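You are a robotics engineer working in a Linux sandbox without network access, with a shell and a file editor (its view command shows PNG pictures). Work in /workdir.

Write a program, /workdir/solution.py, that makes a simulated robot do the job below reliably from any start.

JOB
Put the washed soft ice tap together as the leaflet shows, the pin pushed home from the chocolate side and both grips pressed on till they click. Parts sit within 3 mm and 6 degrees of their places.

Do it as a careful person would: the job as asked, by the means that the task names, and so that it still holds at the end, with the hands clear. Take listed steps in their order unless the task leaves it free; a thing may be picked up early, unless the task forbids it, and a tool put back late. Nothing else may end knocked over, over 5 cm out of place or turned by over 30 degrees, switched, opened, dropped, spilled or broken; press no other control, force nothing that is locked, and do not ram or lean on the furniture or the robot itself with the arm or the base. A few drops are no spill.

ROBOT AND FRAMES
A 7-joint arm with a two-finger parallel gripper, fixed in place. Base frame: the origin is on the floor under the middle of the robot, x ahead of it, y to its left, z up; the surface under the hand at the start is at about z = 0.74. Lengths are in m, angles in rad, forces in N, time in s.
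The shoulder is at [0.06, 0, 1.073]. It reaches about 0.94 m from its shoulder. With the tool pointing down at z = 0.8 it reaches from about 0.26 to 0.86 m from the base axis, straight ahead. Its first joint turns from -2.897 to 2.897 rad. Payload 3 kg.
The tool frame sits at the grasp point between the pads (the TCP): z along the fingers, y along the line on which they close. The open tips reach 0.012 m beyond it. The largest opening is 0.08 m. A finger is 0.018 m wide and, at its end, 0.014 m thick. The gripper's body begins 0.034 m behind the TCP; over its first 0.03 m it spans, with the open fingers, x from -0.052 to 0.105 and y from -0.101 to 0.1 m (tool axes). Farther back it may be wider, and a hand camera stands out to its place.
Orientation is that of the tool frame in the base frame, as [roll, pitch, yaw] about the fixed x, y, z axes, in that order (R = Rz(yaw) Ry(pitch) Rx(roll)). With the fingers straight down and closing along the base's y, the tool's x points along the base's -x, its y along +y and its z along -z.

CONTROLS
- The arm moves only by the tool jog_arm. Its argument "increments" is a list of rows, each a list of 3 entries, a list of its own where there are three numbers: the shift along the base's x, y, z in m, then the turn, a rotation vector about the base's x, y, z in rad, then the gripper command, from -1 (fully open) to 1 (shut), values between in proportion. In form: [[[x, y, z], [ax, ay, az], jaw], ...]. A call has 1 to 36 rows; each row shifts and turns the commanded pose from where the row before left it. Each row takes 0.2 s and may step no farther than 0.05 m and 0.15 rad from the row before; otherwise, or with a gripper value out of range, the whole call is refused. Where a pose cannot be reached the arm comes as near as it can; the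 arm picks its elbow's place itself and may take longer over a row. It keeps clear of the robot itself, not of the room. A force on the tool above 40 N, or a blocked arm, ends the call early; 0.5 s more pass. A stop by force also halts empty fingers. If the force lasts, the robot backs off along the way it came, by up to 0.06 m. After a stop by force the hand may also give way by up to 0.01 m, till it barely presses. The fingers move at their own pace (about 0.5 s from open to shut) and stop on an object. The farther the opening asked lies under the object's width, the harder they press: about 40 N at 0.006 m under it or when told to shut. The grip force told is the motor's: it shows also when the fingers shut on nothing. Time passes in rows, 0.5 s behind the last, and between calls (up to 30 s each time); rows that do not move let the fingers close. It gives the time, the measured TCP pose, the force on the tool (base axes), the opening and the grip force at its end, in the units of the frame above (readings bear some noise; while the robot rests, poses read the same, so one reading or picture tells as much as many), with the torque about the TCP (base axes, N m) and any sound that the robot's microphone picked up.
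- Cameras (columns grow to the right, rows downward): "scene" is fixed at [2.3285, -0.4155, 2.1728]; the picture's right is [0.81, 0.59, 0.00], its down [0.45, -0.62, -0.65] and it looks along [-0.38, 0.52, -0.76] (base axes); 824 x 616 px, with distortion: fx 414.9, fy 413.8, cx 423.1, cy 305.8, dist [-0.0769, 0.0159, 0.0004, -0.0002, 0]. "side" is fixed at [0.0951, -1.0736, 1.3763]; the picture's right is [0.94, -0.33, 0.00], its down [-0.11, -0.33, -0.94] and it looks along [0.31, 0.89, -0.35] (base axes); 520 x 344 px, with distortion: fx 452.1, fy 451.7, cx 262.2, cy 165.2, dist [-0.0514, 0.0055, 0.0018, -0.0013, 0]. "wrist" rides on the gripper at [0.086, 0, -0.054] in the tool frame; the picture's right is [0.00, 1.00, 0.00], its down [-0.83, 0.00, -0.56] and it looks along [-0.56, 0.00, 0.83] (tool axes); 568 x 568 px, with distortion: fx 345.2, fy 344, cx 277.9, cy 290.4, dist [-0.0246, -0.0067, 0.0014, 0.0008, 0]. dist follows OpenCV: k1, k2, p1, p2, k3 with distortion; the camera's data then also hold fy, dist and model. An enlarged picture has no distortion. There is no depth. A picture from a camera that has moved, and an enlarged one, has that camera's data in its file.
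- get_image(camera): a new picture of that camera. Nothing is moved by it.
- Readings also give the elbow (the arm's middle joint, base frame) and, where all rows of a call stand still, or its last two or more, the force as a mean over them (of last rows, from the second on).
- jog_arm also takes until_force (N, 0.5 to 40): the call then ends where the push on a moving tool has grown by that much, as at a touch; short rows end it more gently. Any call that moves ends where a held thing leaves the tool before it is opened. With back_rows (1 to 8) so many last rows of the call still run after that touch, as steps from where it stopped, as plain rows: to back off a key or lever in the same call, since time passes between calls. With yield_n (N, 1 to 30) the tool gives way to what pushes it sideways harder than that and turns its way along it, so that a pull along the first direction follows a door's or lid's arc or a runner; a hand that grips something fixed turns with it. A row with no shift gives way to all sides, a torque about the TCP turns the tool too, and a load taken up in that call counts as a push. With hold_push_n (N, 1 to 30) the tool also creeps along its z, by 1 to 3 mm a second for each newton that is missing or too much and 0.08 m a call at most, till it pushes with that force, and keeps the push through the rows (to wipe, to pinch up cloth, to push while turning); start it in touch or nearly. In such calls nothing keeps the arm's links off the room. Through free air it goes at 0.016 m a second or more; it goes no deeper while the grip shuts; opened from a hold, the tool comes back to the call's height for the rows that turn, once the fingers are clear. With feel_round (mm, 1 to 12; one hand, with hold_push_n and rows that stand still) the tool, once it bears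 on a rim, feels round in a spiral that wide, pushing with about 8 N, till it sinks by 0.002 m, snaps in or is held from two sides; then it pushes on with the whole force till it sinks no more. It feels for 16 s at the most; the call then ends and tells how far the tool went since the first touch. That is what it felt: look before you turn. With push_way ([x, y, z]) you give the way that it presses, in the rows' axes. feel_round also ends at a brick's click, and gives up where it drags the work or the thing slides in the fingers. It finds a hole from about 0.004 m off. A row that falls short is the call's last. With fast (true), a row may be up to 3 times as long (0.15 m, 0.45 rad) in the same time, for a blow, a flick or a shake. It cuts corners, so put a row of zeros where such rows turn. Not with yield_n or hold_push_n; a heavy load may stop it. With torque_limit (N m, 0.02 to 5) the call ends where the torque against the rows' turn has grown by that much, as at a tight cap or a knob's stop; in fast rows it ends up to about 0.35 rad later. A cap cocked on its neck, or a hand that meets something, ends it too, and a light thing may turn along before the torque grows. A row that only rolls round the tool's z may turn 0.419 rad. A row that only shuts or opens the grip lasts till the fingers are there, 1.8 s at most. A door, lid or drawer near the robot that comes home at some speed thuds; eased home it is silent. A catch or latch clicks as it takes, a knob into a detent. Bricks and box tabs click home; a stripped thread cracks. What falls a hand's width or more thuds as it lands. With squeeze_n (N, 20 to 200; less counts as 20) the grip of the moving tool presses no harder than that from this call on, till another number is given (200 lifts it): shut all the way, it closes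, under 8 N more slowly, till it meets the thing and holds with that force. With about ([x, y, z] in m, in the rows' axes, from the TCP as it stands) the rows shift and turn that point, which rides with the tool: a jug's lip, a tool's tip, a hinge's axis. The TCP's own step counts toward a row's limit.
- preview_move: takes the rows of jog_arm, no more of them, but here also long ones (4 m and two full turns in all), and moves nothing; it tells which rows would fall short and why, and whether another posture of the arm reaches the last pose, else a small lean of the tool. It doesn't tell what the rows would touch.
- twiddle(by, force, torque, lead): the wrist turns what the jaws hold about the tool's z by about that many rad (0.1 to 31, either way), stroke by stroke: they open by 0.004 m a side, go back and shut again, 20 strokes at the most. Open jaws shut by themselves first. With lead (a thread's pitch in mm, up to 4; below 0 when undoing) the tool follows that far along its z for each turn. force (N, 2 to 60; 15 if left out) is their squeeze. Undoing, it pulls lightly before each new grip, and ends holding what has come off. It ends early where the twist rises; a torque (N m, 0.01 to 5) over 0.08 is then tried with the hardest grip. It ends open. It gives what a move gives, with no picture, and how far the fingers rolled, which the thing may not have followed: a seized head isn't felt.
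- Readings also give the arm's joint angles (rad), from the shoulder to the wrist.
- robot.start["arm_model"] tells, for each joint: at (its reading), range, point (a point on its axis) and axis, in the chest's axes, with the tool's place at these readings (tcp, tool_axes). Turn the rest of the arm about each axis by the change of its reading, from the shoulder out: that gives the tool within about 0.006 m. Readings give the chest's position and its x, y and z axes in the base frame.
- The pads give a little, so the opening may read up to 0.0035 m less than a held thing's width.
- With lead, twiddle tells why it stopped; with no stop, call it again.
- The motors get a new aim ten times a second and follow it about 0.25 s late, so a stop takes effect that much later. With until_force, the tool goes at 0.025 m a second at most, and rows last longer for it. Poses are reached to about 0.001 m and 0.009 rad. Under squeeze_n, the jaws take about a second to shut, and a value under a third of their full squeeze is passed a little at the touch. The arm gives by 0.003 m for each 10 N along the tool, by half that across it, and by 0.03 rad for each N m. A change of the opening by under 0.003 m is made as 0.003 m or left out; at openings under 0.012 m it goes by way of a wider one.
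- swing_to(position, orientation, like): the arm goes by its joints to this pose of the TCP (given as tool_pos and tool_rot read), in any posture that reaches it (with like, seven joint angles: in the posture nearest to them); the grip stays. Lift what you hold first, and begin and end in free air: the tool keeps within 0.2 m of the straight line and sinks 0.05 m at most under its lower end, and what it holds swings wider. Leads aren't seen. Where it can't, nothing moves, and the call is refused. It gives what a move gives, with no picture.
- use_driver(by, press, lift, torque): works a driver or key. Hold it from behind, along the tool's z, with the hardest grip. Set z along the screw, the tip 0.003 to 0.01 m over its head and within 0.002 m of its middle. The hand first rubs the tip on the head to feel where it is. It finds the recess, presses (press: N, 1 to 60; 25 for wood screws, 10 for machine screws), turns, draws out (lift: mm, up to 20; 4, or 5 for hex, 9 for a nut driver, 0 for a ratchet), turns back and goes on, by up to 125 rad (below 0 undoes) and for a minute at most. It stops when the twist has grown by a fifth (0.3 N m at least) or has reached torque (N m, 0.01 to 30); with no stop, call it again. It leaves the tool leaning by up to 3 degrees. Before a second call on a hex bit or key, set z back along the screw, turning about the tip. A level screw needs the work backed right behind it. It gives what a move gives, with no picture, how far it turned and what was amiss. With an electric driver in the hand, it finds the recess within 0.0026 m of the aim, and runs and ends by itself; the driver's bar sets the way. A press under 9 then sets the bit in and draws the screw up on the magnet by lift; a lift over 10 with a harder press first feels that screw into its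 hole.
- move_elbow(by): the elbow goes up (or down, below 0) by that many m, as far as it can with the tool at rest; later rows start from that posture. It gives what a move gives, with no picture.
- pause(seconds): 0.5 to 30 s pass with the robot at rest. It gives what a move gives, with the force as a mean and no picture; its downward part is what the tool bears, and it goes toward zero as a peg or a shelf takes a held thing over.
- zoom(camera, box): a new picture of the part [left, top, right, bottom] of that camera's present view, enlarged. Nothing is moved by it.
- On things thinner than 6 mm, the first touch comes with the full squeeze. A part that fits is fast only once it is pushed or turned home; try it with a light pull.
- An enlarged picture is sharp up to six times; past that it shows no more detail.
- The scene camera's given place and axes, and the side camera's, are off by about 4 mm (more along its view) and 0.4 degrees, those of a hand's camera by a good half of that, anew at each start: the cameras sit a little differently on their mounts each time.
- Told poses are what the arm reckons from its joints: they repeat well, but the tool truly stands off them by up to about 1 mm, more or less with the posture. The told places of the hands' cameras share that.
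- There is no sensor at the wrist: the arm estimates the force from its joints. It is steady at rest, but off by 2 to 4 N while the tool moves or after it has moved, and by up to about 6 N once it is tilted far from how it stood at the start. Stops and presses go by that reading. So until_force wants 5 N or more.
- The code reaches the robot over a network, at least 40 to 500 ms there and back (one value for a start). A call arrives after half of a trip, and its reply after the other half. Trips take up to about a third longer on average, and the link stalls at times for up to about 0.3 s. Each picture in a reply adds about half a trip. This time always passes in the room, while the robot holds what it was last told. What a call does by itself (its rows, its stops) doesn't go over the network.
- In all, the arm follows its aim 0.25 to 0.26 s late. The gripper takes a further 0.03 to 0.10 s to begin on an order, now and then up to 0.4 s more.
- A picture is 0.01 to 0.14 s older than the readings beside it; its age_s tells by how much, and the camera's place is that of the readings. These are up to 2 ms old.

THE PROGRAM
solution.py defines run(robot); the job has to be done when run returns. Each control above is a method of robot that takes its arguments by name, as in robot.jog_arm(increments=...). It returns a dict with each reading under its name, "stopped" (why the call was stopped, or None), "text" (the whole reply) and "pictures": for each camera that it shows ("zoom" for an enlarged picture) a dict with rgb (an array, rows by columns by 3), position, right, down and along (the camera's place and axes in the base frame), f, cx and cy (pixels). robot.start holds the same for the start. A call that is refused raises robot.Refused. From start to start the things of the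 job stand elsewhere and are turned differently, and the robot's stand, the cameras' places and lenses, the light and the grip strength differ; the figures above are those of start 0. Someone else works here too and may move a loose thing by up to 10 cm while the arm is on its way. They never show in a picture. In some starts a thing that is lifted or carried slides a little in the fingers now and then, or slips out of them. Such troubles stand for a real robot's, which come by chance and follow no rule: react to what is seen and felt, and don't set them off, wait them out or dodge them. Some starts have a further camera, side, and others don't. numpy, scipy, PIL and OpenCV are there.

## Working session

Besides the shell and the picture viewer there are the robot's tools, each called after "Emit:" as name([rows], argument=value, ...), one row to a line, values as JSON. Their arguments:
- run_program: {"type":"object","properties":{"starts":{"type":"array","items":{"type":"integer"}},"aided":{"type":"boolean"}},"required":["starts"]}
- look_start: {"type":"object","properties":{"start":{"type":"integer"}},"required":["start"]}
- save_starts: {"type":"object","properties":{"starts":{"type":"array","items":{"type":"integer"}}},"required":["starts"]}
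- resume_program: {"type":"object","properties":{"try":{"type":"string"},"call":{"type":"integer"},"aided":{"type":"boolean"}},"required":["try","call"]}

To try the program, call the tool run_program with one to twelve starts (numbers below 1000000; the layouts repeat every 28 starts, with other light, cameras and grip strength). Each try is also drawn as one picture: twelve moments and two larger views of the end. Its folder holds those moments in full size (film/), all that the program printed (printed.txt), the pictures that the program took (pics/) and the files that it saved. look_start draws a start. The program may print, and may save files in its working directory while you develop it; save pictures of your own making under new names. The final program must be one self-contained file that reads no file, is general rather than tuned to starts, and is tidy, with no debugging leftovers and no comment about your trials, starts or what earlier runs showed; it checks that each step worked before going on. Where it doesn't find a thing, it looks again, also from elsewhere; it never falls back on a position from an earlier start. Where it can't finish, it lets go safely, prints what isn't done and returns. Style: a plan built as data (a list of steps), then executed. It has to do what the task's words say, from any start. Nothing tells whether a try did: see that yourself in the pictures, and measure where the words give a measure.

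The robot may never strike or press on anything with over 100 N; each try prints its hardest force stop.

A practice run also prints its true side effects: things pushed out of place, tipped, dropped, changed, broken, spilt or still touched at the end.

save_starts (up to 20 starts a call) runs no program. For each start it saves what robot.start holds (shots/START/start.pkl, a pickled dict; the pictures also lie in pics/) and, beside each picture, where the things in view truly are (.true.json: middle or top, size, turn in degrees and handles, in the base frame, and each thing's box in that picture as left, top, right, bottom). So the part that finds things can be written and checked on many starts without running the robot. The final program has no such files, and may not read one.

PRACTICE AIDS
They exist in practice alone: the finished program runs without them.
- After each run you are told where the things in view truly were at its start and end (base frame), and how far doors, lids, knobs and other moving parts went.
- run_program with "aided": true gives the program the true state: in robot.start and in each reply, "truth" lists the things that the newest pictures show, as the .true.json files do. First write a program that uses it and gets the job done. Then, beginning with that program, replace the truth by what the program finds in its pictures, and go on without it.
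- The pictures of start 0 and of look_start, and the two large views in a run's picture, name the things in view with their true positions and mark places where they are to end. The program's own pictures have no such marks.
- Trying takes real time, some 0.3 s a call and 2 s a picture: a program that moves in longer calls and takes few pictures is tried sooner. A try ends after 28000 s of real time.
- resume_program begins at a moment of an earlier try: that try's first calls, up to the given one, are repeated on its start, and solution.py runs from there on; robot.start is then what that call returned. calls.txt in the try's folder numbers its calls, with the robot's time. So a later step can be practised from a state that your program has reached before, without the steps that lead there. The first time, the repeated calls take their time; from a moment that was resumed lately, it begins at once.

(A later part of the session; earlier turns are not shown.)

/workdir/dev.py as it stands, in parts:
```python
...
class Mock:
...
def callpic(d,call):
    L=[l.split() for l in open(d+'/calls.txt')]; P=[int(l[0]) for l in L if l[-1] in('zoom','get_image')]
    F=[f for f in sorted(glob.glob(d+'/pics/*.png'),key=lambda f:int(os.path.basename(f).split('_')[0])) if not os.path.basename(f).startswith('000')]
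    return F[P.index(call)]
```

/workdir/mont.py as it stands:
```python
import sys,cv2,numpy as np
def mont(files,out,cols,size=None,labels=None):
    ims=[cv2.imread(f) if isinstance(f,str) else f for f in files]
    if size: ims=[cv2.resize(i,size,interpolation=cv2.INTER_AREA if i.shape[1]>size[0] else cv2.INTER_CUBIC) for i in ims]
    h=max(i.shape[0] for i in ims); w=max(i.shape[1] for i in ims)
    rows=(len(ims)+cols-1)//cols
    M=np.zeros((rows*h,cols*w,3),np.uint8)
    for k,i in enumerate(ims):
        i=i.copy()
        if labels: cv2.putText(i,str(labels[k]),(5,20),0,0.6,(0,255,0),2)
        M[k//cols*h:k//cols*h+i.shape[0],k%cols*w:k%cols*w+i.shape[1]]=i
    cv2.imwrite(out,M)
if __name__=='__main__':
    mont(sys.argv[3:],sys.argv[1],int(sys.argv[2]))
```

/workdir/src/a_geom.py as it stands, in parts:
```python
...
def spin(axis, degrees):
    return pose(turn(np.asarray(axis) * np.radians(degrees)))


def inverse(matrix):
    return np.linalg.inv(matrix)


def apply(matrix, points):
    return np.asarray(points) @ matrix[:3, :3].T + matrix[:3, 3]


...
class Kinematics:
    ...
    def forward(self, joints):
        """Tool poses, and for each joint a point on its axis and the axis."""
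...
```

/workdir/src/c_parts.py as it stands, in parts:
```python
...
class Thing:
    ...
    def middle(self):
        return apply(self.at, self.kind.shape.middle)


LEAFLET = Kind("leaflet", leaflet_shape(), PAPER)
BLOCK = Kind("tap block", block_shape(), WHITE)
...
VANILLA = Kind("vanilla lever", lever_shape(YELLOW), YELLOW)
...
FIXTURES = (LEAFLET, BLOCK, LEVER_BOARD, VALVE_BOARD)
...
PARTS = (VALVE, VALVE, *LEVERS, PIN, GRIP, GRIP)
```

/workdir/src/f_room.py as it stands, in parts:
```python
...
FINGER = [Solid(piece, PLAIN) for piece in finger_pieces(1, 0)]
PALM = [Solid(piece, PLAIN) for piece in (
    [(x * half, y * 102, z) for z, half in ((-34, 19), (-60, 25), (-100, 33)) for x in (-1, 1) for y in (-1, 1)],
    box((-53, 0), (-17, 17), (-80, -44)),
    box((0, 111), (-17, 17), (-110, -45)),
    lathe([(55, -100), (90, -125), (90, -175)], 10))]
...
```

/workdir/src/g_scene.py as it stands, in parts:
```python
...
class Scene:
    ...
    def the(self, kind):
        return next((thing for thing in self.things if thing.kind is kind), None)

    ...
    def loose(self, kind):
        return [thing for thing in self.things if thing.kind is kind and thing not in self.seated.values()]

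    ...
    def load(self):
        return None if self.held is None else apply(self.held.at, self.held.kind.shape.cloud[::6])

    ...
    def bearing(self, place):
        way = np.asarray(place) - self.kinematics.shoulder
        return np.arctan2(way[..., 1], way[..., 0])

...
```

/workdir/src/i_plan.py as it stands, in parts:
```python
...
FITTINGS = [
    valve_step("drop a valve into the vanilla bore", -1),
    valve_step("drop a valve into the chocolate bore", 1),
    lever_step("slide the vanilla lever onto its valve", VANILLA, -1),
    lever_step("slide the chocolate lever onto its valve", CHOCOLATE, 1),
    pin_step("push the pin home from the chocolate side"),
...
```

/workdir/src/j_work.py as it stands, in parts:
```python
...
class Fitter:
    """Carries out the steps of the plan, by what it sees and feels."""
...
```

```bash
cd /workdir && cat t23.py; cat src/f_room.py; ls runs/027_start7 runs/027_start7/film | head -50; grep -v "^   [0-9]" runs/027_start7/log.txt | grep -n -A25 "INJECT vanilla" | cut -c1-190 | head -60
```

```text
from dev import *
def setup(n):
    D=dataset(n); F=Fitter(Mock(n)); sc=F.scene; sc.things=list(D['things']); sc.table=D['table']; sc.wary=False; sc.overview=D['over']; F.stale=False
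    known=placed(t for t in D['things'] if t.kind.colour!=BLUE)
    for t,vs in D['parts']:
        k=KINDS[t['name']]; sc.things.append(Thing(k,recognise(vs,k,np.array(t['centre']),0.006,sc.table,known,False)[0]))
    sc.free_places=sc.find_free_places(); return F,sc,D
def gname(g): return f"{np.degrees(np.arctan2(g.tool[0,1],g.tool[1,1])):.0f}/{np.degrees(angle(g.tool[:3,2],-Z))*np.sign(g.tool[2,0]+1e-9):.0f}/{g.cost:.1f}"
if __name__=='__main__':
  for n,kind,idx in [(0,GRIP,None),(9,GRIP,None),(17,GRIP,None),(1,VALVE,None),(6,VALVE,None),(2,VANILLA,None),(4,VANILLA,None),(13,CHOCOLATE,None)]:
    F,sc,D=setup(n); step=[s for s in FITTINGS if s.kind is kind][0]
    for p in sc.loose(kind):
        ob=sc.obstacles(p); ok={}
        for g in grasps(kind):
            r=reach_to_take(sc.kinematics,ob,p,g,np.inf)
            if r: ok.setdefault(gname(g).rsplit('/',1)[0],[]).append(g.cost+r.cost)
        print(n,kind.name,'tilt',round(np.degrees(angle(p.at[:3,2],Z))),'r',np.linalg.norm(p.middle[:2]-(0.06,0)).round(2),'z',round((p.middle[2]-sc.table)*1000),{k:round(float(min(v)),1) for k,v in ok.items()})


# ---------------------------------------------------------------- keeping clear of things

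FINGER = [Solid(piece, PLAIN) for piece in finger_pieces(1, 0)]
PALM = [Solid(piece, PLAIN) for piece in (
    [(x * half, y * 102, z) for z, half in ((-34, 19), (-60, 25), (-100, 33)) for x in (-1, 1) for y in (-1, 1)],
    box((-53, 0), (-17, 17), (-80, -44)),
    box((0, 111), (-17, 17), (-110, -45)),
    lathe([(55, -100), (90, -125), (90, -175)], 10))]
SIGHT = 40 * MM


def hand_corners(opening):
    finger = np.vstack([solid.corners for solid in FINGER]) + Y * opening / 2
    return np.vstack([finger, finger * (1, -1, 1), *(solid.corners for solid in PALM)])


def hand_distance(points, opening, fingers=True):
    """How near the nearest of these points, given in the tool's frame, comes to the hand."""
    if not len(points):
        return SIGHT
    folded = np.column_stack([points[:, 0], np.abs(points[:, 1]) - opening / 2, points[:, 2]])
    return min([solid.distance(points).min() for solid in PALM]
               + [solid.distance(folded).min() for solid in FINGER if fingers])


def in_box(columns, corners, border):
    """Which points, given as columns, lie in the box round the corners or so near to it."""
    return np.all((columns > corners.min(0)[:, None] - border) & (columns < corners.max(0)[:, None] + border), 0)


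class Obstacles:
    """The table and some things on it, for telling how far the robot would keep from them, up to SIGHT."""

    def __init__(self, table, things):
        self.table, self.things = table, list(things)
        self.cloud = np.vstack([np.zeros((1, 3)), *(apply(at, shape.cloud) for shape, at in self.things)])
        self.tree = cKDTree(self.cloud)

    def point_gaps(self, points):
        gaps = np.minimum(points[:, 2] - self.table, SIGHT)
        for shape, at in self.things:
            local = at[:3, :3].T @ (points - at[:3, 3]).T
            near = in_box(local, shape.corners, SIGHT) & (gaps > 0)
            if near.any():
                gaps[near] = np.minimum(gaps[near], shape.distance(local[:, near].T))
        return gaps

    def hand_gaps(self, tools, opening, load=None):
        """For each tool pose the gap round the hand and round its load, a cloud in the tool's frame."""
        corners = hand_corners(opening)
        points = apply_each(tools, corners if load is None else np.vstack([corners, load]))
        gaps = self.point_gaps(points.reshape(-1, 3)).reshape(len(tools), -1).min(1)
        cloud = self.cloud.T[:, in_box(self.cloud.T, points.reshape(-1, 3), SIGHT)]
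        for k in np.flatnonzero(gaps > 0):
            local = tools[k, :3, :3].T @ (cloud - tools[k, :3, 3:])
            gaps[k] = min(gaps[k], hand_distance(local[:, in_box(local, corners, SIGHT / 2)].T, opening))
        return gaps

    def link_gaps(self, points, axes):
        """For each posture, given by its joints' places and axes, the gap round the forearm and the wrist."""
        elbow, wrist, flange, side = points[:, 3], points[:, 5], points[:, 6], 70 * MM * axes[:, 5]
        over_flange = flange + axes[:, 6] * np.sum((wrist - flange) * axes[:, 6], 1, keepdims=True)
        balls = np.stack([elbow, (2 * elbow + wrist) / 3, (elbow + 2 * wrist) / 3 + side, wrist + side, wrist,
                          over_flange, flange], 1)
        gaps = np.minimum(self.tree.query(balls, distance_upper_bound=0.15)[0], balls[..., 2] - self.table)
        return np.minimum((gaps - np.array([100, 95, 72, 70, 70, 78, 80]) * MM).min(1), SIGHT)


def find_route(kinematics, obstacles, joints, goal, goal_joints, opening, load=None):
    """Poses and postures to swing through, clear of everything and no higher than need be, or None."""
    def gaps(postures):
        tools, points, axes = kinematics.forward(postures)
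        return tools, np.minimum(obstacles.hand_gaps(tools, opening, load), obstacles.link_gaps(points, axes))

    def passable(first, last):
        count = int(np.abs(last - first) @ (0.8, 0.8, 0.6, 0.6, 0.3, 0.35, 0.15) / (12 * MM)) + 3
        share = np.linspace(0, 1, count)
        tools, room = gaps(first + share[:, None] * (last - first))
        places = tools[:, :3, 3]
        travelled = np.linalg.norm(np.diff(apply_each(tools, hand_corners(opening)), axis=0), axis=2).max(1)
        travelled = np.r_[0, np.cumsum(travelled)]
        needed = np.minimum(0.7 * room[0] + 0.07 * travelled, 0.7 * room[-1] + 0.07 * (travelled[-1] - travelled)) - MM
        stray = np.linalg.norm(places - places[0] - share[:, None] * (places[-1] - places[0]), axis=1).max()
        sag = min(places[0, 2], places[-1, 2]) - places[:, 2].min()
        return np.all(room >= np.minimum(needed, 18 * MM)) and stray < 0.15 and sag < 0.035

    def raised(tool, posture):
        inward = unit((kinematics.shoulder - tool[:3, 3]) * (1, 1, 0))
        return [(shift(up * Z + back * inward) @ tool, posture)
                for up, back in ((0.04, 0), (0.09, 0), (0.08, 0.06), (0.16, 0.04), (0.16, 0.16), (0.26, 0.2))]

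    start = kinematics.forward(joints)[0][0]
    if passable(joints, goal_joints):
        return [(goal, goal_joints)]
    stops = raised(start, joints) + raised(goal, goal_joints)
    for share, up, reach in itertools.product((0.5, 0.25, 0.75), (0.17, 0.26, 0.38), (0.56, 0.45)):
        posture = joints + share * (goal_joints - joints)
        tool = kinematics.forward(posture)[0][0]
        place = kinematics.shoulder * (1, 1, 0) + reach * heading(posture[0]) + (obstacles.table + up) * Z
        stops.append((pose(tool[:3, :3], place), posture))
    postures, reached = kinematics.solve(*zip(*stops), settle=0.3)
    usable = reached & (kinematics.margin(postures) > 0.05) & (gaps(postures)[1] > 10 * MM)
    nodes = [(start, joints), *((stop[0], posture) for stop, posture, ok in zip(stops, postures, usable) if ok),
             (goal, goal_joints)]
    queue, visited = [(0.0, [0])], set()
    while queue:
        queue.sort()
        cost, path = queue.pop(0)
        here = path[-1]
        if here in visited or (here and not passable(nodes[path[-2]][1], nodes[here][1])):
            continue
        if here == len(nodes) - 1:
            return [nodes[k] for k in path[1:]]
        visited.add(here)
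        queue += [(cost + 0.05 + np.linalg.norm(node[0][:3, 3] - nodes[here][0][:3, 3]), [*path, k])
                  for k, node in enumerate(nodes) if k not in visited]
    return None
runs/027_start7:
calls.txt
examined.pkl
film
film.png
log.txt
pics
printed.txt
scene218.pkl
scene258.pkl
scene298.pkl
scene338.pkl
scene378.pkl
scene418.pkl
solution.py

runs/027_start7/film:
00_0s.png
01_33s.png
02_100s.png
03_134s.png
04_174s.png
05_219s.png
06_316s.png
07_395s.png
08_497s.png
09_627s.png
10_866s.png
11_1015s.png
128:INJECT vanilla lever [ 20. -43. 216.]
129-TROUBLE in put: injected drop
130-RECOVER cpu70
131-SURVEY cpu70
132-MEASURE_BLOCK cpu75
133-FIND_PARTS cpu80
134-EXAMINE chocolate lever [505. 477. 780.] cpu80
135-  fit recognise q0.79 at[505.6 476.8 779.3] tilt0 d[0.5 0.  0.1][-0.  -0.4 -3.2] true[-0.6  0.2 -0.3]
136-  fit recognise q0.87 at[504.9 476.7 779.5] tilt0 d[-0.2 -0.   0.3][-0.1  0.1 -2.5] true[ 0.1  0.3 -0.5]
137-  examine -> chocolate lever
138-EXAMINE pin [552. 367. 762.] cpu83
139-  fit recognise q0.82 at[552.1 367.5 761.4] tilt90 d[-0.2  0.2 -0.8][0.3 0.1 0. ] true[-0.1  0.5  0.6]
140-  fit recognise q0.80 at[552.4 367.4 762.2] tilt90 d[ 0.1  0.1 -0. ][ 0.3 -0.2 -0.1] true[-0.4  0.6 -0.2]
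141-  examine -> pin
142-EXAMINE grip [278. 835. 753.] cpu84
143-  fit recognise q0.92 at[277.2 835.2 753.7] tilt87 d[-0.8 -0.1  1.1][3.1 0.2 0.5] true[ 0.8  0.8 -1.7]
144-  fit recognise q0.90 at[277.8 835.7 752.7] tilt87 d[-0.2  3.4 -0.5][  -3.5   20.7 -178.4] true[ 0.2  0.3 -0.7]
145-  examine -> grip
146-EXAMINE grip [222. 748. 765.] cpu85
147-  fit recognise q0.90 at[222.  748.2 764.6] tilt1 d[ 0.2 -0.2  0.6][-0.1 -0.7  0.2] true[ 0.   0.8 -0.6]
148-  fit recognise q0.88 at[221.9 748.4 764.6] tilt0 d[0.1 0.  0.6][0.3 0.1 2.1] true[ 0.1  0.6 -0.6]
149-  examine -> grip
150-EXAMINE vanilla lever [411. 735. 753.] cpu92
151-  fit recognise q0.59 at[412.4 735.3 754.4] tilt96 d[-2.   0.  -0.3][-4.8 -4.9  1.7] true[ 0.6 -0.3 -4.4]
152-  fit recognise q0.92 at[413.2 735.2 750.8] tilt103 d[-1.2  0.   0.6][1.3 1.8 1.7] true[-0.2 -0.2 -0.8]
153-  fit recognise q0.92 at[413.2 735.3 750.8] tilt103 d[-0.1  0.   0.1][0. 0. 0.] true[-0.2 -0.3 -0.8]
```

```bash
cd /workdir && cat src/e_arm.py; sed -n 1,244p src/d_fit.py
```

```text
# ---------------------------------------------------------------- the robot's controls

WIDEST = 80 * MM


class Trouble(Exception):
    """Something didn't go as planned; the step may be tried again."""


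def cut_up(move, pace):
    """A shift and turn as equal steps of so many m at most."""
    count = int(max(np.linalg.norm(move[:3]) / pace, np.linalg.norm(move[3:]) / 0.1) + 0.999)
    return np.tile(move / max(count, 1), (count, 1))


class Arm:
    """The arm, the jaws and the hand's camera, worked by poses."""

    def __init__(self, robot):
        self.robot, self.kinematics = robot, Kinematics(robot.start)
        self.read(robot.start)
        self.aim, self.asked = self.tool, self.width
        self.lens = View(robot.start["pictures"]["wrist"])
        self.pairs, self.heard = [], ""
        self.match_camera(self.lens.told)

    def read(self, reading):
        self.reading = reading
        self.tool = pose(Rotation.from_euler("xyz", reading["tool_rot"]).as_matrix(), reading["tool_pos"])

    def match_camera(self, told):
        """From all pictures so far: the camera's mount on the tool, and the standing bias of its told pose."""
        self.pairs.append((self.tool, told))
        first = inverse(self.pairs[0][0]) @ self.pairs[0][1]
        rows = [np.hstack([tool[:3, :3], np.eye(3)]) for tool, _ in self.pairs] + [0.25 * np.eye(6)[3:]]
        misfits = [difference(camera, tool @ first).reshape(2, 3).T for tool, camera in self.pairs] + [np.zeros((3, 2))]
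        solution = np.linalg.lstsq(np.vstack(rows), np.vstack(misfits), rcond=None)[0]
        self.mount, self.bias = nudge(first, solution[:3].T.ravel()), solution[3:].T.ravel()
        self.tool = nudge(told, -self.bias) @ inverse(self.mount)

    @property
    def joints(self):
        return np.array(self.reading["joint angles"])

    @property
    def width(self):
        return self.reading["grip_width"]

    @property
    def empty(self):
        """Whether the jaws have shut on nothing."""
        return self.width < 2.5 * MM

    @property
    def stopped(self):
        """Why the last move ended early, if it did."""
        return self.reading["stopped"] or next((key for key in self.reading if key.startswith("out of reach")), None)

    def ask(self, control, **arguments):
        try:
            return control(**arguments)
        except self.robot.Refused as refusal:
            raise Trouble(f"the robot refused: {refusal}") from refusal

    def rows(self, steps, **options):
        """Send steps to the arm, which takes them to a tenth of a millimetre; tell whether it made them all."""
        jaw = float(np.clip(1 - 2 * self.asked / WIDEST, -1, 1))
        steps = np.diff(np.cumsum(steps, 0).round(4), axis=0, prepend=0).round(4)
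        increments = [[step[:3].tolist(), step[3:].tolist(), jaw] for step in steps]
        for done in range(0, len(steps), 36):
            self.read(self.ask(self.robot.jog_arm, increments=increments[done:done + 36], **options))
            self.heard += self.reading.get("heard") or ""
            if self.stopped:
                return False
        return True

    def jaws(self, opening):
        self.asked = min(opening, WIDEST)
        self.rows(np.zeros((1, 6)))

    def jog(self, target, pace=12 * MM, **options):
        """Go straight to the target at so many m a row; tell whether nothing stopped the move."""
        whole = difference(target, self.aim)
        if self.rows(cut_up(whole, pace), **options):
            self.aim = target
            return True
        if "row's line" in self.stopped:
            share = (self.tool[:3, 3] - self.aim[:3, 3]) @ whole[:3] / max(whole[:3] @ whole[:3], 1e-12)
            self.aim = nudge(self.aim, share * whole)
        else:
            self.aim = self.tool
        return False

    def swing(self, target, joints):
        """Go to a pose by the joints; where the arm finds no way of its own, lead it along that path by rows."""
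        try:
            self.read(self.ask(self.robot.swing_to, position=target[:3, 3].tolist(), like=joints.tolist(),
                               orientation=Rotation.from_matrix(target[:3, :3]).as_euler("xyz").tolist()))
        except Trouble:
            count = int(np.abs(joints - self.joints).sum() / 0.08) + 2
            tools = [self.aim, *self.kinematics.forward(np.linspace(self.joints, joints, count)[1:-1])[0], target]
            steps = [cut_up(difference(after, before), 40 * MM) for before, after in zip(tools, tools[1:])]
            self.rows(np.vstack(steps), until_force=15)
        self.aim = self.tool if self.stopped else target
        if self.stopped:
            raise Trouble(f"a move ended early: {self.stopped}")

    def picture(self, around=None):
        """The hand camera's picture; if points are given, enlarged to a square that holds them."""
        if around is None:
            picture = self.ask(self.robot.get_image, camera="wrist")["pictures"]["wrist"]
        else:
            self.lens.pose = self.tool @ self.mount
            pixels, size = self.lens.project(around), self.lens.size.min()
            side = int(np.clip(np.ptp(pixels, axis=0).max(), size / 6, size))
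            corner = ((pixels.min(0) + pixels.max(0) - side) / 2).clip(0, self.lens.size - side).astype(int)
            box = [*corner.tolist(), *(corner + side).tolist()]
            picture = self.ask(self.robot.zoom, camera="wrist", box=box)["pictures"]["zoom"]
        self.match_camera(frame(picture["along"], picture["down"], picture["position"]))
        return picture


# ---------------------------------------------------------------- pictures and model fitting

USUAL_TINT = (0.2, 0.33)


class View:
    """A picture without distortion, with the camera's pose as told and as calibrated."""

    def __init__(self, picture, tint=USUAL_TINT):
        self.rgb = np.ascontiguousarray(picture["rgb"])
        self.f, self.centre = picture["f"], np.array([picture["cx"], picture["cy"]])
        if "dist" in picture:
            lens = np.array([[self.f, 0, self.centre[0]], [0, picture["fy"], self.centre[1]], [0, 0, 1]])
            ideal = np.array([[self.f, 0, self.centre[0]], [0, self.f, self.centre[1]], [0, 0, 1]])
            maps = cv2.initUndistortRectifyMap(lens, np.array(picture["dist"], float), None, ideal,
                                               self.rgb.shape[1::-1], cv2.CV_32FC1)
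            self.rgb = cv2.remap(self.rgb, *maps, cv2.INTER_LINEAR, borderMode=cv2.BORDER_REPLICATE)
        self.pose = self.told = frame(picture["along"], picture["down"], picture["position"])
        self.size = np.array(self.rgb.shape[1::-1])
        self.blockers = []
        self.tint = tint
        self.smooth = {}

    @property
    def eye(self):
        return self.pose[:3, 3]

    def depth(self, points):
        return (points - self.eye) @ self.pose[:3, 2]

    def project(self, points):
        local = (np.asarray(points) - self.eye) @ self.pose[:3, :3]
        return self.centre + self.f * local[..., :2] / np.maximum(local[..., 2:], 1e-3)

    def contains(self, pixels, border=2):
        return np.all((pixels >= border) & (pixels <= self.size - 1 - border), -1)

    def rays(self, pixels):
        flat = (np.asarray(pixels) - self.centre) / self.f
        return np.concatenate([flat, np.ones_like(flat[..., :1])], -1) @ self.pose[:3, :3].T

    def on_level(self, pixels, height):
        rays = self.rays(pixels)
        return self.eye + rays * ((height - self.eye[2]) / np.minimum(rays[..., 2:], -1e-3))

    def tones(self, blur):
        """The picture on a scale that shows edges in the dark as well, smoothed."""
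        blur = max(0.8, round(blur * 2) / 2)
        if blur not in self.smooth:
            self.smooth[blur] = cv2.GaussianBlur(np.log(self.rgb.astype(np.float32) + 25), (0, 0), blur)
        return self.smooth[blur]

    @cached_property
    def hues(self):
        """Per pixel: red over green, green over blue, and brightness against the whole picture, as logs."""
        red, green, blue = np.log(cv2.GaussianBlur(self.rgb.astype(np.float32), (0, 0), 0.8) + 4).transpose(2, 0, 1)
        return red - green, green - blue, green - np.percentile(green, 65)

    @cached_property
    def colours(self):
        """For each colour, how well each pixel has it, from 0 to 1. Hues count from that of the table."""
        warm, rich, light = self.hues[0] - self.tint[0], self.hues[1] - self.tint[1], self.hues[2]
        maps = np.zeros((PLAIN + 1, *light.shape), np.float32)
        maps[BLUE] = ramp(warm, -0.28, -0.42) * ramp(rich, -0.25, -0.4)
        maps[RED] = ramp(warm, 0.65, 0.95) * ramp(light + warm, -1.0, -0.6)
        maps[YELLOW] = ramp(rich - 2.5 * np.maximum(warm, 0), 0.15, 0.35) * ramp(warm, -0.35, -0.2)
        maps[YELLOW] *= ramp(light, -1.6, -1.1)
        maps[BROWN] = ramp(warm - 0.25 * np.maximum(rich, 0), 0.1, 0.22) * ramp(light, -0.2, -0.5) * (1 - maps[RED])
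        maps[BLACK] = ramp(light + 0.5 * maps[BLUE], -0.55, -0.9) * ramp(warm, 0.4, 0.2)
        maps[BLACK] *= 1 - ramp(warm, -0.4, -0.6) * ramp(rich, -0.25, -0.1)
        pale = ramp(rich + warm, -0.12, -0.24) * (1 - maps[BLUE]) * ramp(warm, -0.6, -0.45)
        maps[WHITE] = np.maximum(pale * ramp(light, -1.1, -0.7), maps[RED])
        maps[STEEL] = np.maximum(pale, 0.5 * maps[BLACK])
        maps[PAPER] = cv2.medianBlur(pale.astype(np.float32), 5)
        maps[WOOD] = ramp(np.abs(warm), 0.11, 0.07) * ramp(np.abs(rich), 0.18, 0.12) * ramp(light, -0.55, -0.4)
        return maps

    def cover(self, solids, at, grown):
        """The pixels that these pieces cover, with a border of so many m."""
        covered = np.zeros(self.size[::-1], np.uint8)
        for solid in solids:
            corners = apply(at, solid.corners)
            depth = self.depth(corners) - 0.01
            front = depth > 0
            ahead, behind = corners[front, None], corners[~front]
            if len(ahead):
                cuts = ahead + (behind - ahead) * (depth[front, None] / (depth[front, None] - depth[~front]))[..., None]
                outline = cv2.convexHull(self.project(np.vstack([ahead[:, 0], *cuts])).clip(-3e4, 3e4).astype(np.int32))
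                cv2.fillConvexPoly(covered, outline, 1)
                border = int(min(2 * grown * self.f / max(depth.mean(), 0.03), 100))
                cv2.polylines(covered, [outline], True, 1, border + 1)
        return covered > 0


def ramp(values, none, full):
    return np.clip((values - none) / (full - none), 0, 1)


def sample(image, pixels):
    pixels = pixels.astype(np.float32)
    return cv2.remap(image, pixels[..., 0], pixels[..., 1], cv2.INTER_LINEAR, borderMode=cv2.BORDER_REPLICATE)


@dataclass
class Match:
    """Model edge points in one view, and how far across the edge the picture has each, in m."""
    points: np.ndarray
    across: np.ndarray
    offset: np.ndarray
    weight: np.ndarray


def match_edges(view, shape, at, reach, blockers=()):
    """Search the picture for the model's edges, so far to either side of them."""
    points, ways, out, colours = shape.lines(at, view.eye, [*view.blockers, *blockers])
    pixels = view.project(points)
    tangent = view.project(points + 0.1 * MM * ways) - pixels
    scale = view.f / np.maximum(view.depth(points), 0.01)
    keep = view.contains(pixels, 4) & (np.linalg.norm(tangent, axis=1) > 0.03 * MM * scale)
    if keep.sum() < 8:
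        return None
    points, pixels, tangent, scale = points[keep], pixels[keep], unit(tangent[keep]), scale[keep]
    out, colours = view.project(points + 0.1 * MM * out[keep]) - pixels, colours[keep]
    normal = tangent[:, ::-1] * (1, -1)
    normal *= np.where(np.sum(normal * out, 1) < 0, -1, 1)[:, None]
    span = max(reach * np.median(scale), 3.0)
    stride = max(span / 14, 0.7)
    steps = np.arange(-int(span / stride) - 2, int(span / stride) + 3) * stride
    image = view.tones(0.8 * stride)
    line = pixels[:, None] + steps[:, None] * normal[:, None]
    side = max(1.5, 0.35 * MM * np.median(scale))
    profile = sum(sample(image, line + k * side * tangent[:, None]) for k in (-1, 0, 1)) / 3
    slope = np.linalg.norm(profile[:, 2:] - profile[:, :-2], axis=2)
    before, here, after, steps = slope[:, :-2], slope[:, 1:-1], slope[:, 2:], steps[2:-2]
    peaks = (here >= before) & (here > after)
    merit = peaks * np.sqrt(np.minimum(here, 0.5)) * np.exp(-0.5 * (steps / (0.7 * span)) ** 2)
    beside = max(0.7 * MM * np.median(scale), 2.0) * normal[:, None]
    for colour in set(colours) - {PLAIN}:
        rows = (colours == colour) & out.any(1)
        if rows.any():
            inner, outer = (sample(view.colours[colour], line[rows, 2:-2] + k * beside[rows]) for k in (-1, 1))
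            merit[rows] *= 0.35 + np.maximum(inner - outer, -0.25)
    pick = np.arange(len(points)), merit.argmax(1)
    bend = np.minimum(before[pick] - 2 * here[pick] + after[pick], -1e-6)
    found = steps[pick[1]] + stride * np.clip(0.5 * (before[pick] - after[pick]) / bend, -0.5, 0.5)
    weight = peaks[pick] * np.clip((here[pick] - 0.015) / 0.06, 0, 1)
    slant = np.sum(normal * (pixels - view.centre), 1) / view.f
    across = np.column_stack([normal, -slant]) @ view.pose[:3, :3].T
    return Match(points, across, found / scale, weight)


def robust(residual, width):
    return np.clip(1 - (residual / width) ** 2, 0, 1) ** 2


def motion_rows(match, about):
    """How the matched points' offsets change as the thing shifts and turns about a point."""
    return np.hstack([match.across, np.cross(match.points - about, match.across)])


def spring(places=(10, 10, 10), degrees=(20, 20, 20), axes=np.eye(3)):
    """The stiffness that stands for a pose known within so many mm and degrees, along the given axes."""
    both = np.kron(np.eye(2), axes)
    return both @ np.diag(np.r_[np.array(places) * MM, np.radians(degrees)] ** -2.0) @ both.T


FREE = spring()
ON_THE_TABLE = spring((15, 15, 0.01), (0.01, 0.01, 10))


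def fit(views, shape, at, reaches, stiffness=FREE, about=None, blockers=()):
    """The pose near the given one that lays the model's edges on those of the pictures.

    The edges are sought within each of the reaches (mm) in turn; a spring holds the pose at a point.
    """
    pivot = shift(shape.middle if about is None else apply(inverse(at), about))
    first = now = at @ pivot
    for reach in np.array(reaches) * MM:
        matches = [match_edges(view, shape, now @ inverse(pivot), reach, blockers) for view in views]
        matches = [match for match in matches if match is not None]
        if not matches:
            break
        rows = np.vstack([motion_rows(match, now[:3, 3]) for match in matches])
        offset = np.concatenate([match.offset for match in matches])
        weight = np.concatenate([match.weight * 30 / max(len(match.weight), 300) for match in matches])
        weight /= max(0.35 * reach, 0.15 * MM) ** 2
        step, pull = np.zeros(6), stiffness @ difference(first, now)
        for width in (1.5, 1.0, 0.7, 0.5):
            trust = weight * robust(offset - rows @ step, max(width * reach, 0.25 * MM))
            step = np.linalg.solve(rows.T @ (rows * trust[:, None]) + stiffness, rows.T @ (trust * offset) + pull)
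        now = nudge(now, step)
    return now @ inverse(pivot)


def agreement(views, shape, at, tolerance=0.5, blockers=()):
    """The share of the model's edges that the pictures show within so many mm."""
    matches = [match_edges(view, shape, at, 2.5 * tolerance * MM, blockers) for view in views]
    hits = [match.weight * robust(match.offset, 2 * tolerance * MM) for match in matches if match is not None]
    return float(np.concatenate(hits).mean()) if hits else 0.0


def best_fit(views, shape, starts, reaches, stiffness=FREE, about=None, blockers=(), enough=1.0):
    """Of the fits from these starts, the one that agrees best, or the first that agrees well enough; and how well."""
    best = (None, 0.0)
    for start in starts:
        at = fit(views, shape, start, reaches, stiffness, about, blockers)
        quality = agreement(views, shape, at, max(0.5, 0.6 * reaches[-1]), blockers)
        if best[0] is None or quality > best[1]:
            best = (at, quality)
        if quality > enough:
            break
    return best


def calibrate(views, shape, at):
    """An upright thing's pose and a correction of the camera's pose, from fits in single views; or None."""
    centred = at @ shift(shape.middle)
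    normal, right = np.zeros((12, 12)), np.zeros(12)
    normal[6:, 6:] = np.diag(np.r_[[2 * MM] * 3, [0.004] * 3] ** -2.0)
    normal[3, 3] = normal[4, 4] = 0.001 ** -2
    right[3:5] = normal[3, 3] * np.cross(at[:3, 2], Z)[:2]
    used = 0
    for view in views:
        sideways = [view.pose[:3, :2] @ (x, y) for x in (0, 5 * MM, -5 * MM) for y in (0, 5 * MM, -5 * MM)]
        seen, quality = best_fit([view], shape, [shift(step) @ at for step in sideways], (6, 4, 3, 2, 1.2, 0.7, 0.4),
                                 spring((6, 6, 6), (0.4, 0.4, 1.2)), enough=0.7)
        if quality < 0.45:
            continue
        match = match_edges(view, shape, seen, 0.6 * MM)
        rows = motion_rows(match, centred[:3, 3])
        spread = np.linalg.inv(rows.T @ (rows * match.weight[:, None]) / (1.5 * MM) ** 2 + FREE)
        weight = np.linalg.inv(spread + np.diag(np.r_[[0.3 * MM] * 3, [0.001] * 3] ** 2))
        axes = view.pose[:3, :3]
        effect = np.block([[np.eye(3), np.zeros((3, 3)), -axes, cross_matrix(centred[:3, 3] - view.eye) @ axes],
                           [np.zeros((3, 3)), np.eye(3), np.zeros((3, 3)), -axes]])
        normal += effect.T @ weight @ effect
        right += effect.T @ weight @ difference(seen @ shift(shape.middle), centred)
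        used += 1
    if used < 3:
        return None
    step = np.linalg.solve(normal, right)
    return nudge(centred, step[:6]) @ shift(-shape.middle), nudge(np.eye(4), step[6:])
```

```bash
cd /workdir && cat > viz.py <<'EOF'
from dev import *
ALL={k.name:k for k in (*FIXTURES,*PARTS)}
def load_scene(f,n):
    D=pickle.load(open(f,'rb')); F=Fitter(Mock(n%28)); sc=F.scene
    sc.things=[Thing(ALL[k],at) for k,at in D['things']]; sc.table=D['table']; sc.wary=False; F.stale=False
    sc.seated={FITTINGS[k]:sc.things[v] for k,v in D['seated'].items()}; sc.free_places=D['free']
    sc.arm.reading=dict(sc.arm.reading); sc.arm.reading['joint angles']=list(D['joints'])
    return F,sc
def hand_solids(opening):
    out=[s.corners+Y*opening/2 for s in FINGER]; out+=[c*(1,-1,1) for c in out]; return out+[s.corners for s in PALM]
def draw(sc,centre,tools=(),S=700,side=False,size=600,label='',mark=(),opening=0.03,postures=()):
    im=np.full((size,size,3),255,np.uint8); R=spin(Z,-np.degrees(sc.bearing(centre)))
    def px(p):
        c=apply(R,np.atleast_2d(p)-centre)
        return (np.c_[size/2+c[:,0]*S,size*0.7-c[:,2]*S] if side else np.c_[size/2-c[:,1]*S,size/2-c[:,0]*S]).astype(np.int32)
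    for t in sc.things:
        for so in t.kind.shape.solids: cv2.polylines(im,[cv2.convexHull(px(apply(t.at,so.corners)))],True,(0,0,255) if t in mark else (0,0,0),1)
    for T in tools:
        for c in hand_solids(opening): cv2.polylines(im,[cv2.convexHull(px(apply(T,c)))],True,(255,0,0),1)
    for q in postures: cv2.polylines(im,[px(sc.kinematics.forward(q)[1][0])],False,(0,150,0),2)
    cv2.putText(im,label,(5,size-10),0,0.7,(255,0,0),2); return im
EOF
cat > t50.py <<'EOF'
from viz import *
F,sc=load_scene('runs/027_start7/scene218.pkl',7)
p=sc.loose(VANILLA)[0]
print(apply(inverse(sc.the(BLOCK).at),p.middle)*1000, apply(inverse(sc.the(LEAFLET).at),p.middle)*1000, np.linalg.norm(p.middle[:2]-(0.06,0)))
a=draw(sc,p.middle,S=1100,mark=[p]); b=draw(sc,p.middle,S=1100,mark=[p],side=True)
c=cv2.resize(cv2.imread(callpic('runs/027_start7',217)),(600,600))
cv2.imwrite('v/a.png',np.hstack([a,b,c]))
EOF
python3 t50.py
```

```text
[ -15.89 -102.04   10.47] [ -75.58 -196.      9.55] 0.8156745514550711Traceback (most recent call last):
  File "/workdir/t50.py", line 6, in <module>
    c=cv2.resize(cv2.imread(callpic('runs/027_start7',217)),(600,600))
                            ~~~~~~~^^^^^^^^^^^^^^^^^^^^^^^
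  File "/workdir/dev.py", line 49, in callpic
    return F[P.index(call)]
             ~~~~~~~^^^^^^
ValueError: 217 is not in list
```

View /workdir/v/a.png

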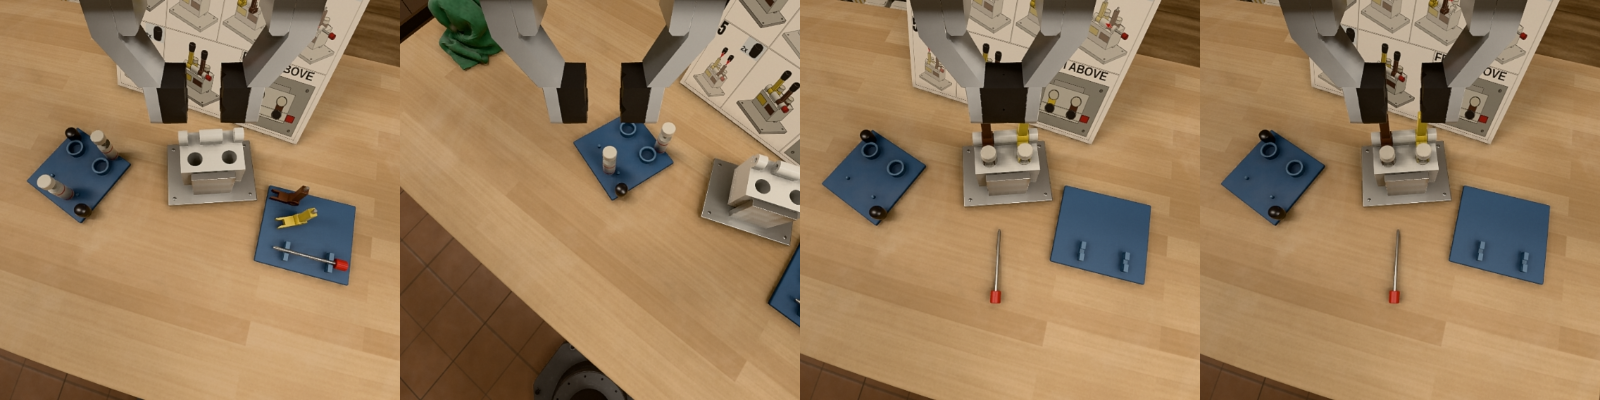

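```bash
cd /workdir && sed -n 212,219p runs/027_start7/calls.txt; sed -i 's/217/218/' t50.py; python3 t50.py || (sed -i "s/callpic('runs\/027_start7',218)/callpic('runs\/027_start7',216)/" t50.py; python3 t50.py)
```

```text
212 499.6 s zoom
213 504.8 s swing_to
214 505.1 s zoom
215 512.7 s swing_to
216 513.1 s zoom
217 520.1 s swing_to
218 520.5 s zoom
219 529.8 s swing_to
[ -15.89 -102.04   10.47] [ -75.58 -196.      9.55] 0.8156745514550711
```

View /workdir/v/a.png

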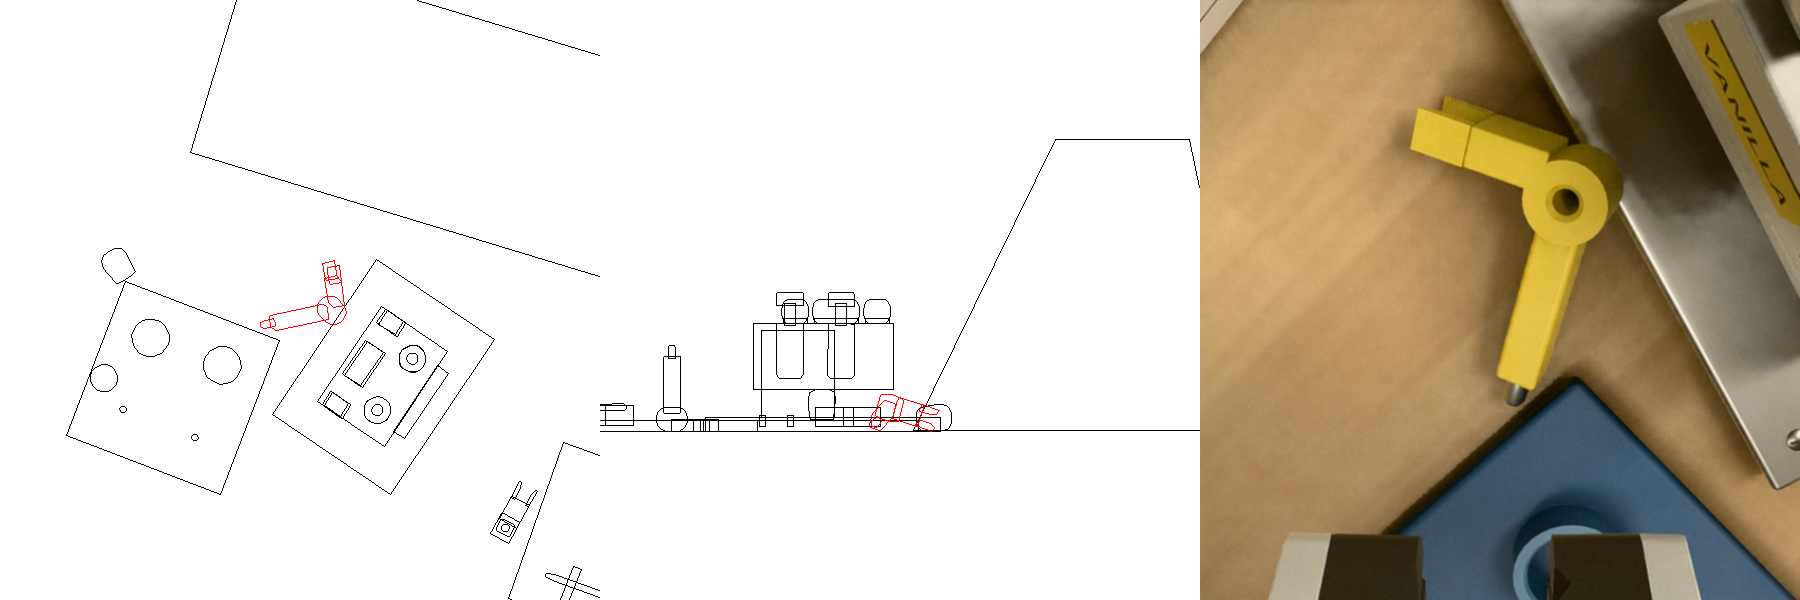

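```bash
cd /workdir && cat t45.py; grep -v "^   [0-9]" runs/027_start4/log.txt | grep -n -B4 "examine -> grip" | cut -c1-170 | tail -40; for f in runs/027*/log.txt; do grep -v "^   [0-9]" $f | grep -A4 "^EXAMINE.* 8[3-9][0-9]\.\]" | grep "examine ->" ; done | sort | uniq -c
```

```text
from dev import *
for s in (0,2,7,11,13,18):
    D=dataset(s); known=placed(t for t in D['things'] if t.kind.colour!=BLUE); out=[]; tb=[t for t in D['things'] if t.kind is BLOCK][0].at[2,3]
    for tag,vs in D['parts']:
        k=KINDS[tag['name']]; t0=time.process_time()
        at,q=recognise(vs,k,grid(np.r_[tag['centre'][:2],tb],22*MM,3*MM),known,False,())
        out.append(f"{q:.2f}/{np.linalg.norm(apply(at,k.shape.middle)-tag['centre'])*1000:.0f}{'OV' if overlaps(k.shape,at,known) else ''}/{time.process_time()-t0:.1f}s")
    print(s,*out)
342-EXAMINE grip [385. 311. 753.] cpu205
343-  fit recognise q0.84 at[383.2 311.3 752.5] tilt87 d[ 1.3 -0.1 -0.6][-5.2 -5.3 -0.8] true[-0.2 -0.3 -0.5]
344-  fit recognise q0.87 at[383.1 310.9 753.3] tilt87 d[-1.8 -0.5  0.6][ 2.5  2.4 -0.7] true[-0.1  0.1 -1.3]
345:  examine -> grip
--
359-SET_DOWN 0.033 cpu219
360-EXAMINE grip [385. 311. 753.] cpu219
361-  fit recognise q0.83 at[385.9 312.  752.6] tilt89 d[ 1.   0.7 -0.5][-6.4 -6.7 -2.5] true[ 0.1 -0.  -0.6]
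362-  fit recognise q0.86 at[385.6 312.  753.1] tilt88 d[0.7 0.6 0.3][ 1.7  1.6 -1.4] true[ 0.4  0.  -1.1]
363:  examine -> grip
--
377-SET_DOWN 0.032 cpu234
378-EXAMINE grip [385. 311. 753.] cpu234
379-  fit recognise q0.84 at[383.9 311.5 752.1] tilt87 d[-1.   0.1 -0.6][2.3 1.5 6.6] true[ 0.1 -0.5 -0.1]
380-  fit recognise q0.80 at[384.  310.5 753.2] tilt87 d[-0.9 -0.8  0.5][ 2.7  1.8 -0.5] true[ 0.   0.5 -1.2]
381:  examine -> grip
--
395-SET_DOWN 0.032 cpu249
396-EXAMINE grip [385. 311. 753.] cpu249
397-  fit recognise q0.85 at[385.  312.5 752.5] tilt90 d[ 0.1  1.2 -0.2][-0.1 -0.3 -1.7] true[-0.  -0.5 -0.5]
398-  fit recognise q0.89 at[384.9 312.2 753.1] tilt90 d[0.1 0.8 0.4][ 0.5  0.2 -0.9] true[ 0.1 -0.2 -1.1]
399:  examine -> grip
--
413-SET_DOWN 0.032 cpu264
414-EXAMINE grip [385. 311. 753.] cpu264
415-  fit recognise q0.84 at[384.6 312.9 752.6] tilt90 d[-0.2  1.5 -0.8][ 10.3 -11.1 177.2] true[ 0.4  0.1 -0.6]
416-  fit recognise q0.89 at[384.6 312.6 753.1] tilt90 d[-0.3  1.2  0.4][ 0.6  0.1 -1.5] true[ 0.4  0.4 -1.1]
417:  examine -> grip
--
431-SET_DOWN 0.032 cpu278
432-EXAMINE grip [385. 311. 753.] cpu278
433-  fit recognise q0.82 at[384.5 311.7 751.9] tilt87 d[-0.3  0.4 -0.9][ 2.1  1.7 -1.3] true[0.5 0.3 0.1]
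434-  fit recognise q0.87 at[384.4 311.4 752.6] tilt87 d[-0.5  0.1 -0.2][ 2.9  1.7 -1.3] true[ 0.6  0.6 -0.6]
435:  examine -> grip
--
449-SET_DOWN 0.032 cpu291
450-EXAMINE grip [385. 311. 753.] cpu291
451-  fit recognise q0.86 at[384.7 311.8 752.7] tilt90 d[-0.2  0.5 -0.1][ 0.1 -0.2 -1.5] true[ 0.3  0.2 -0.7]
452-  fit recognise q0.89 at[384.7 311.7 752.9] tilt90 d[-0.2  0.3  0.2][ 0.7 -0.1 -1. ] true[ 0.3  0.3 -0.9]
453:  examine -> grip
     48   examine -> None
```

```bash
cd /workdir && grep -v "^   [0-9]" runs/027_start4/log.txt | sed -n 262,366p | grep -v "fit check\|FIND_P\|MEASURE\|fit grasp" | cut -c1-150
```

```text
EXAMINE grip [251. 301. 753.] cpu161
  fit recognise q0.47 at[262.9 286.4 762.8] tilt89 d[5.7 3.2 9.8][ 9.  -0.4 -5.8] true[349.1 -94.4 158.2]
  fit recognise q0.50 at[243. 283. 756.] tilt141 d[ 3.8 -0.2 -1.5][-12.5  95.1 -11.8] true[369. -91. 165.]
  fit recognise q0.51 at[243.3 283.  756.2] tilt141 d[0.2 0.  0.1][0.  0.5 0.1] true[368.7 -91.  164.8]
  examine -> None
EXAMINE grip [739. 309. 763.] cpu162
  fit recognise q0.98 at[745.6 319.8 752.6] tilt87 d[-2.7  1.6 -0.8][ 18.5  -6.3 175.8] true[ 0.4 -0.8 -0.6]
  fit recognise q0.92 at[745.9 319.6 753. ] tilt89 d[0.6 1.5 0.3][ 0.4  1.1 -3.4] true[ 0.1 -0.6 -1. ]
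  examine -> None
EXAMINE grip [251. 421. 753.] cpu163
  fit recognise q0.38 at[230.8 415.  765.7] tilt152 d[-14.5  14.9  12.9][  36.8  -63.  -103.6] true[ 381.2 -223.   155.3]
  fit recognise q0.38 at[243.9 439.3 754.9] tilt123 d[-1.4 15.2 -0.5][26.3 -6.  18.5] true[ 368.1 -247.3  166.1]
  fit recognise q0.32 at[242.2 438.7 755. ] tilt126 d[-1.6 -0.6  0.1][-2.8  2.6  4.1] true[ 369.8 -246.7  166. ]
  examine -> None
EXAMINE grip [633. 196. 838.] cpu164
  fit recognise q0.62 at[633.4 187.6 882.7] tilt89 d[-8.1 -2.8 -1. ][  -1.2    0.9 -118.3] true[-21.4   4.4  38.3]
  fit recognise q0.69 at[653.6 189.7 866.1] tilt62 d[  9.   -0.6 -12.4][-15.   -7.1  -1.8] true[-41.6   2.3  54.9]
  fit recognise q0.68 at[653.9 189.6 866.1] tilt58 d[ 0.3 -0.1  0. ][ 2.7  1.7 -1.1] true[-41.9   2.4  54.9]
  fit recognise q0.51 at[647.8 194.1 860.4] tilt177 d[ 0.2  0.7 -1.3][  14.6 -122.9  117.7] true[-35.8  -2.1  60.6]
  fit recognise q0.63 at[645.1 199.1 856.8] tilt8 d[ 11.6  11.6 -26. ][-111.7   25.1  134. ] true[-33.1  -7.1  64.2]
  fit recognise q0.61 at[645.6 199.2 857.3] tilt3 d[0.5 0.  0.5][-2.3 -5.9 -0.4] true[-33.6  -7.2  63.7]
  examine -> None
EXAMINE grip [646. 142. 838.] cpu168
  fit recognise q0.69 at[659.7 142.3 859.9] tilt3 d[ 1.7 -2.7  8.5][-101.2  -14.2  -12.9] true[-47.7  49.7  61.1]
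  fit recognise q0.93 at[657.5 147.  854. ] tilt15 d[-0.5 -1.  -0.5][-0.  -1.  59.6] true[-45.5  45.   67. ]
  fit recognise q0.00 at[657.6 147.2 853.7] tilt14 d[ 0.   0.2 -0.2][ 0.1 -0.5 -0. ] true[-45.6  44.8  67.3]
  fit recognise q0.70 at[659.9 141.8 850.5] tilt3 d[-1.1 -0.1 -1.8][3.  1.  0.2] true[-47.9  50.2  70.5]
  fit recognise q0.74 at[659.3 144.5 856.3] tilt3 d[ 1.8 -2.5  2.3][-13.8  -3.2 -74.6] true[-47.3  47.5  64.7]
  fit recognise q0.74 at[659.3 144.4 856.3] tilt3 d[-0.  -0.1 -0. ][-0.5  0.2  0. ] true[-47.3  47.6  64.7]
  examine -> grip
PICK press a grip onto the vanilla lever cpu172
GRASP grasp z[ 0.87  0.   -0.5 ] p[-6.  0. 20.] c0.3 reach z[ 0.46 -0.15 -0.87] c0.3 o40 cpu173
PUT press a grip onto the vanilla lever cpu173
INSERT press a grip onto the vanilla lever 0.0 0.032 cpu175
PUT press a grip onto the vanilla lever cpu175
SET_DOWN 0.032 cpu176
EXAMINE grip [385. 311. 753.] cpu176
  fit recognise q0.91 at[384.2 311.5 753.8] tilt88 d[-0.7  0.1  1.1][-1.4 -0.9 -1.2] true[ 0.8 -0.5 -1.8]
  fit recognise q0.92 at[384.7 311.4 752.6] tilt89 d[-0.2  0.  -0.1][-1.3  0.2 -1.5] true[ 0.3 -0.4 -0.6]
  examine -> grip
PICK press a grip onto the vanilla lever cpu177
GRASP grasp z[ 0.71  0.   -0.71] p[-5.  0. 22.] c0.3 reach z[-0.49  0.5  -0.72] c0.8 o40 cpu189
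PUT press a grip onto the vanilla lever cpu189
INSERT press a grip onto the vanilla lever 0.0 0.032 cpu190
PUT press a grip onto the vanilla lever cpu190
SET_DOWN 0.032 cpu190
EXAMINE grip [385. 311. 753.] cpu190
  fit recognise q0.87 at[385.  311.6 752.7] tilt90 d[ 0.1  0.3 -0.1][ 0.  -0.3 -2.1] true[ 0.  -0.6 -0.7]
  fit recognise q0.89 at[384.9 311.4 753.2] tilt90 d[-0.   0.   0.4][ 0.3 -0.1 -1.7] true[ 0.1 -0.4 -1.2]
  examine -> grip
PICK press a grip onto the vanilla lever cpu192
GRASP grasp z[ 0.71  0.   -0.71] p[-5.  0. 22.] c0.3 reach z[ 0.49 -0.51 -0.71] c0.6 o40 cpu202
PUT press a grip onto the vanilla lever cpu203
INSERT press a grip onto the vanilla lever 0.0 0.032 cpu203
PUT press a grip onto the vanilla lever cpu204
SET_DOWN 0.032 cpu205
EXAMINE grip [385. 311. 753.] cpu205
  fit recognise q0.84 at[383.2 311.3 752.5] tilt87 d[ 1.3 -0.1 -0.6][-5.2 -5.3 -0.8] true[-0.2 -0.3 -0.5]
  fit recognise q0.87 at[383.1 310.9 753.3] tilt87 d[-1.8 -0.5  0.6][ 2.5  2.4 -0.7] true[-0.1  0.1 -1.3]
  examine -> grip
PICK press a grip onto the vanilla lever cpu206
GRASP grasp z[ 0.71  0.   -0.71] p[-5.  0. 22.] c0.3 reach z[ 0.46 -0.47 -0.75] c0.5 o40 cpu217
PUT press a grip onto the vanilla lever cpu217
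INSERT press a grip onto the vanilla lever 0.0 0.033 cpu218
PUT press a grip onto the vanilla lever cpu218
SET_DOWN 0.033 cpu219
EXAMINE grip [385. 311. 753.] cpu219
  fit recognise q0.83 at[385.9 312.  752.6] tilt89 d[ 1.   0.7 -0.5][-6.4 -6.7 -2.5] true[ 0.1 -0.  -0.6]
  fit recognise q0.86 at[385.6 312.  753.1] tilt88 d[0.7 0.6 0.3][ 1.7  1.6 -1.4] true[ 0.4  0.  -1.1]
  examine -> grip
PICK press a grip onto the vanilla lever cpu221
GRASP grasp z[ 0.71  0.   -0.71] p[-5.  0. 22.] c0.3 reach z[ 0.47 -0.49 -0.73] c0.5 o40 cpu232
```

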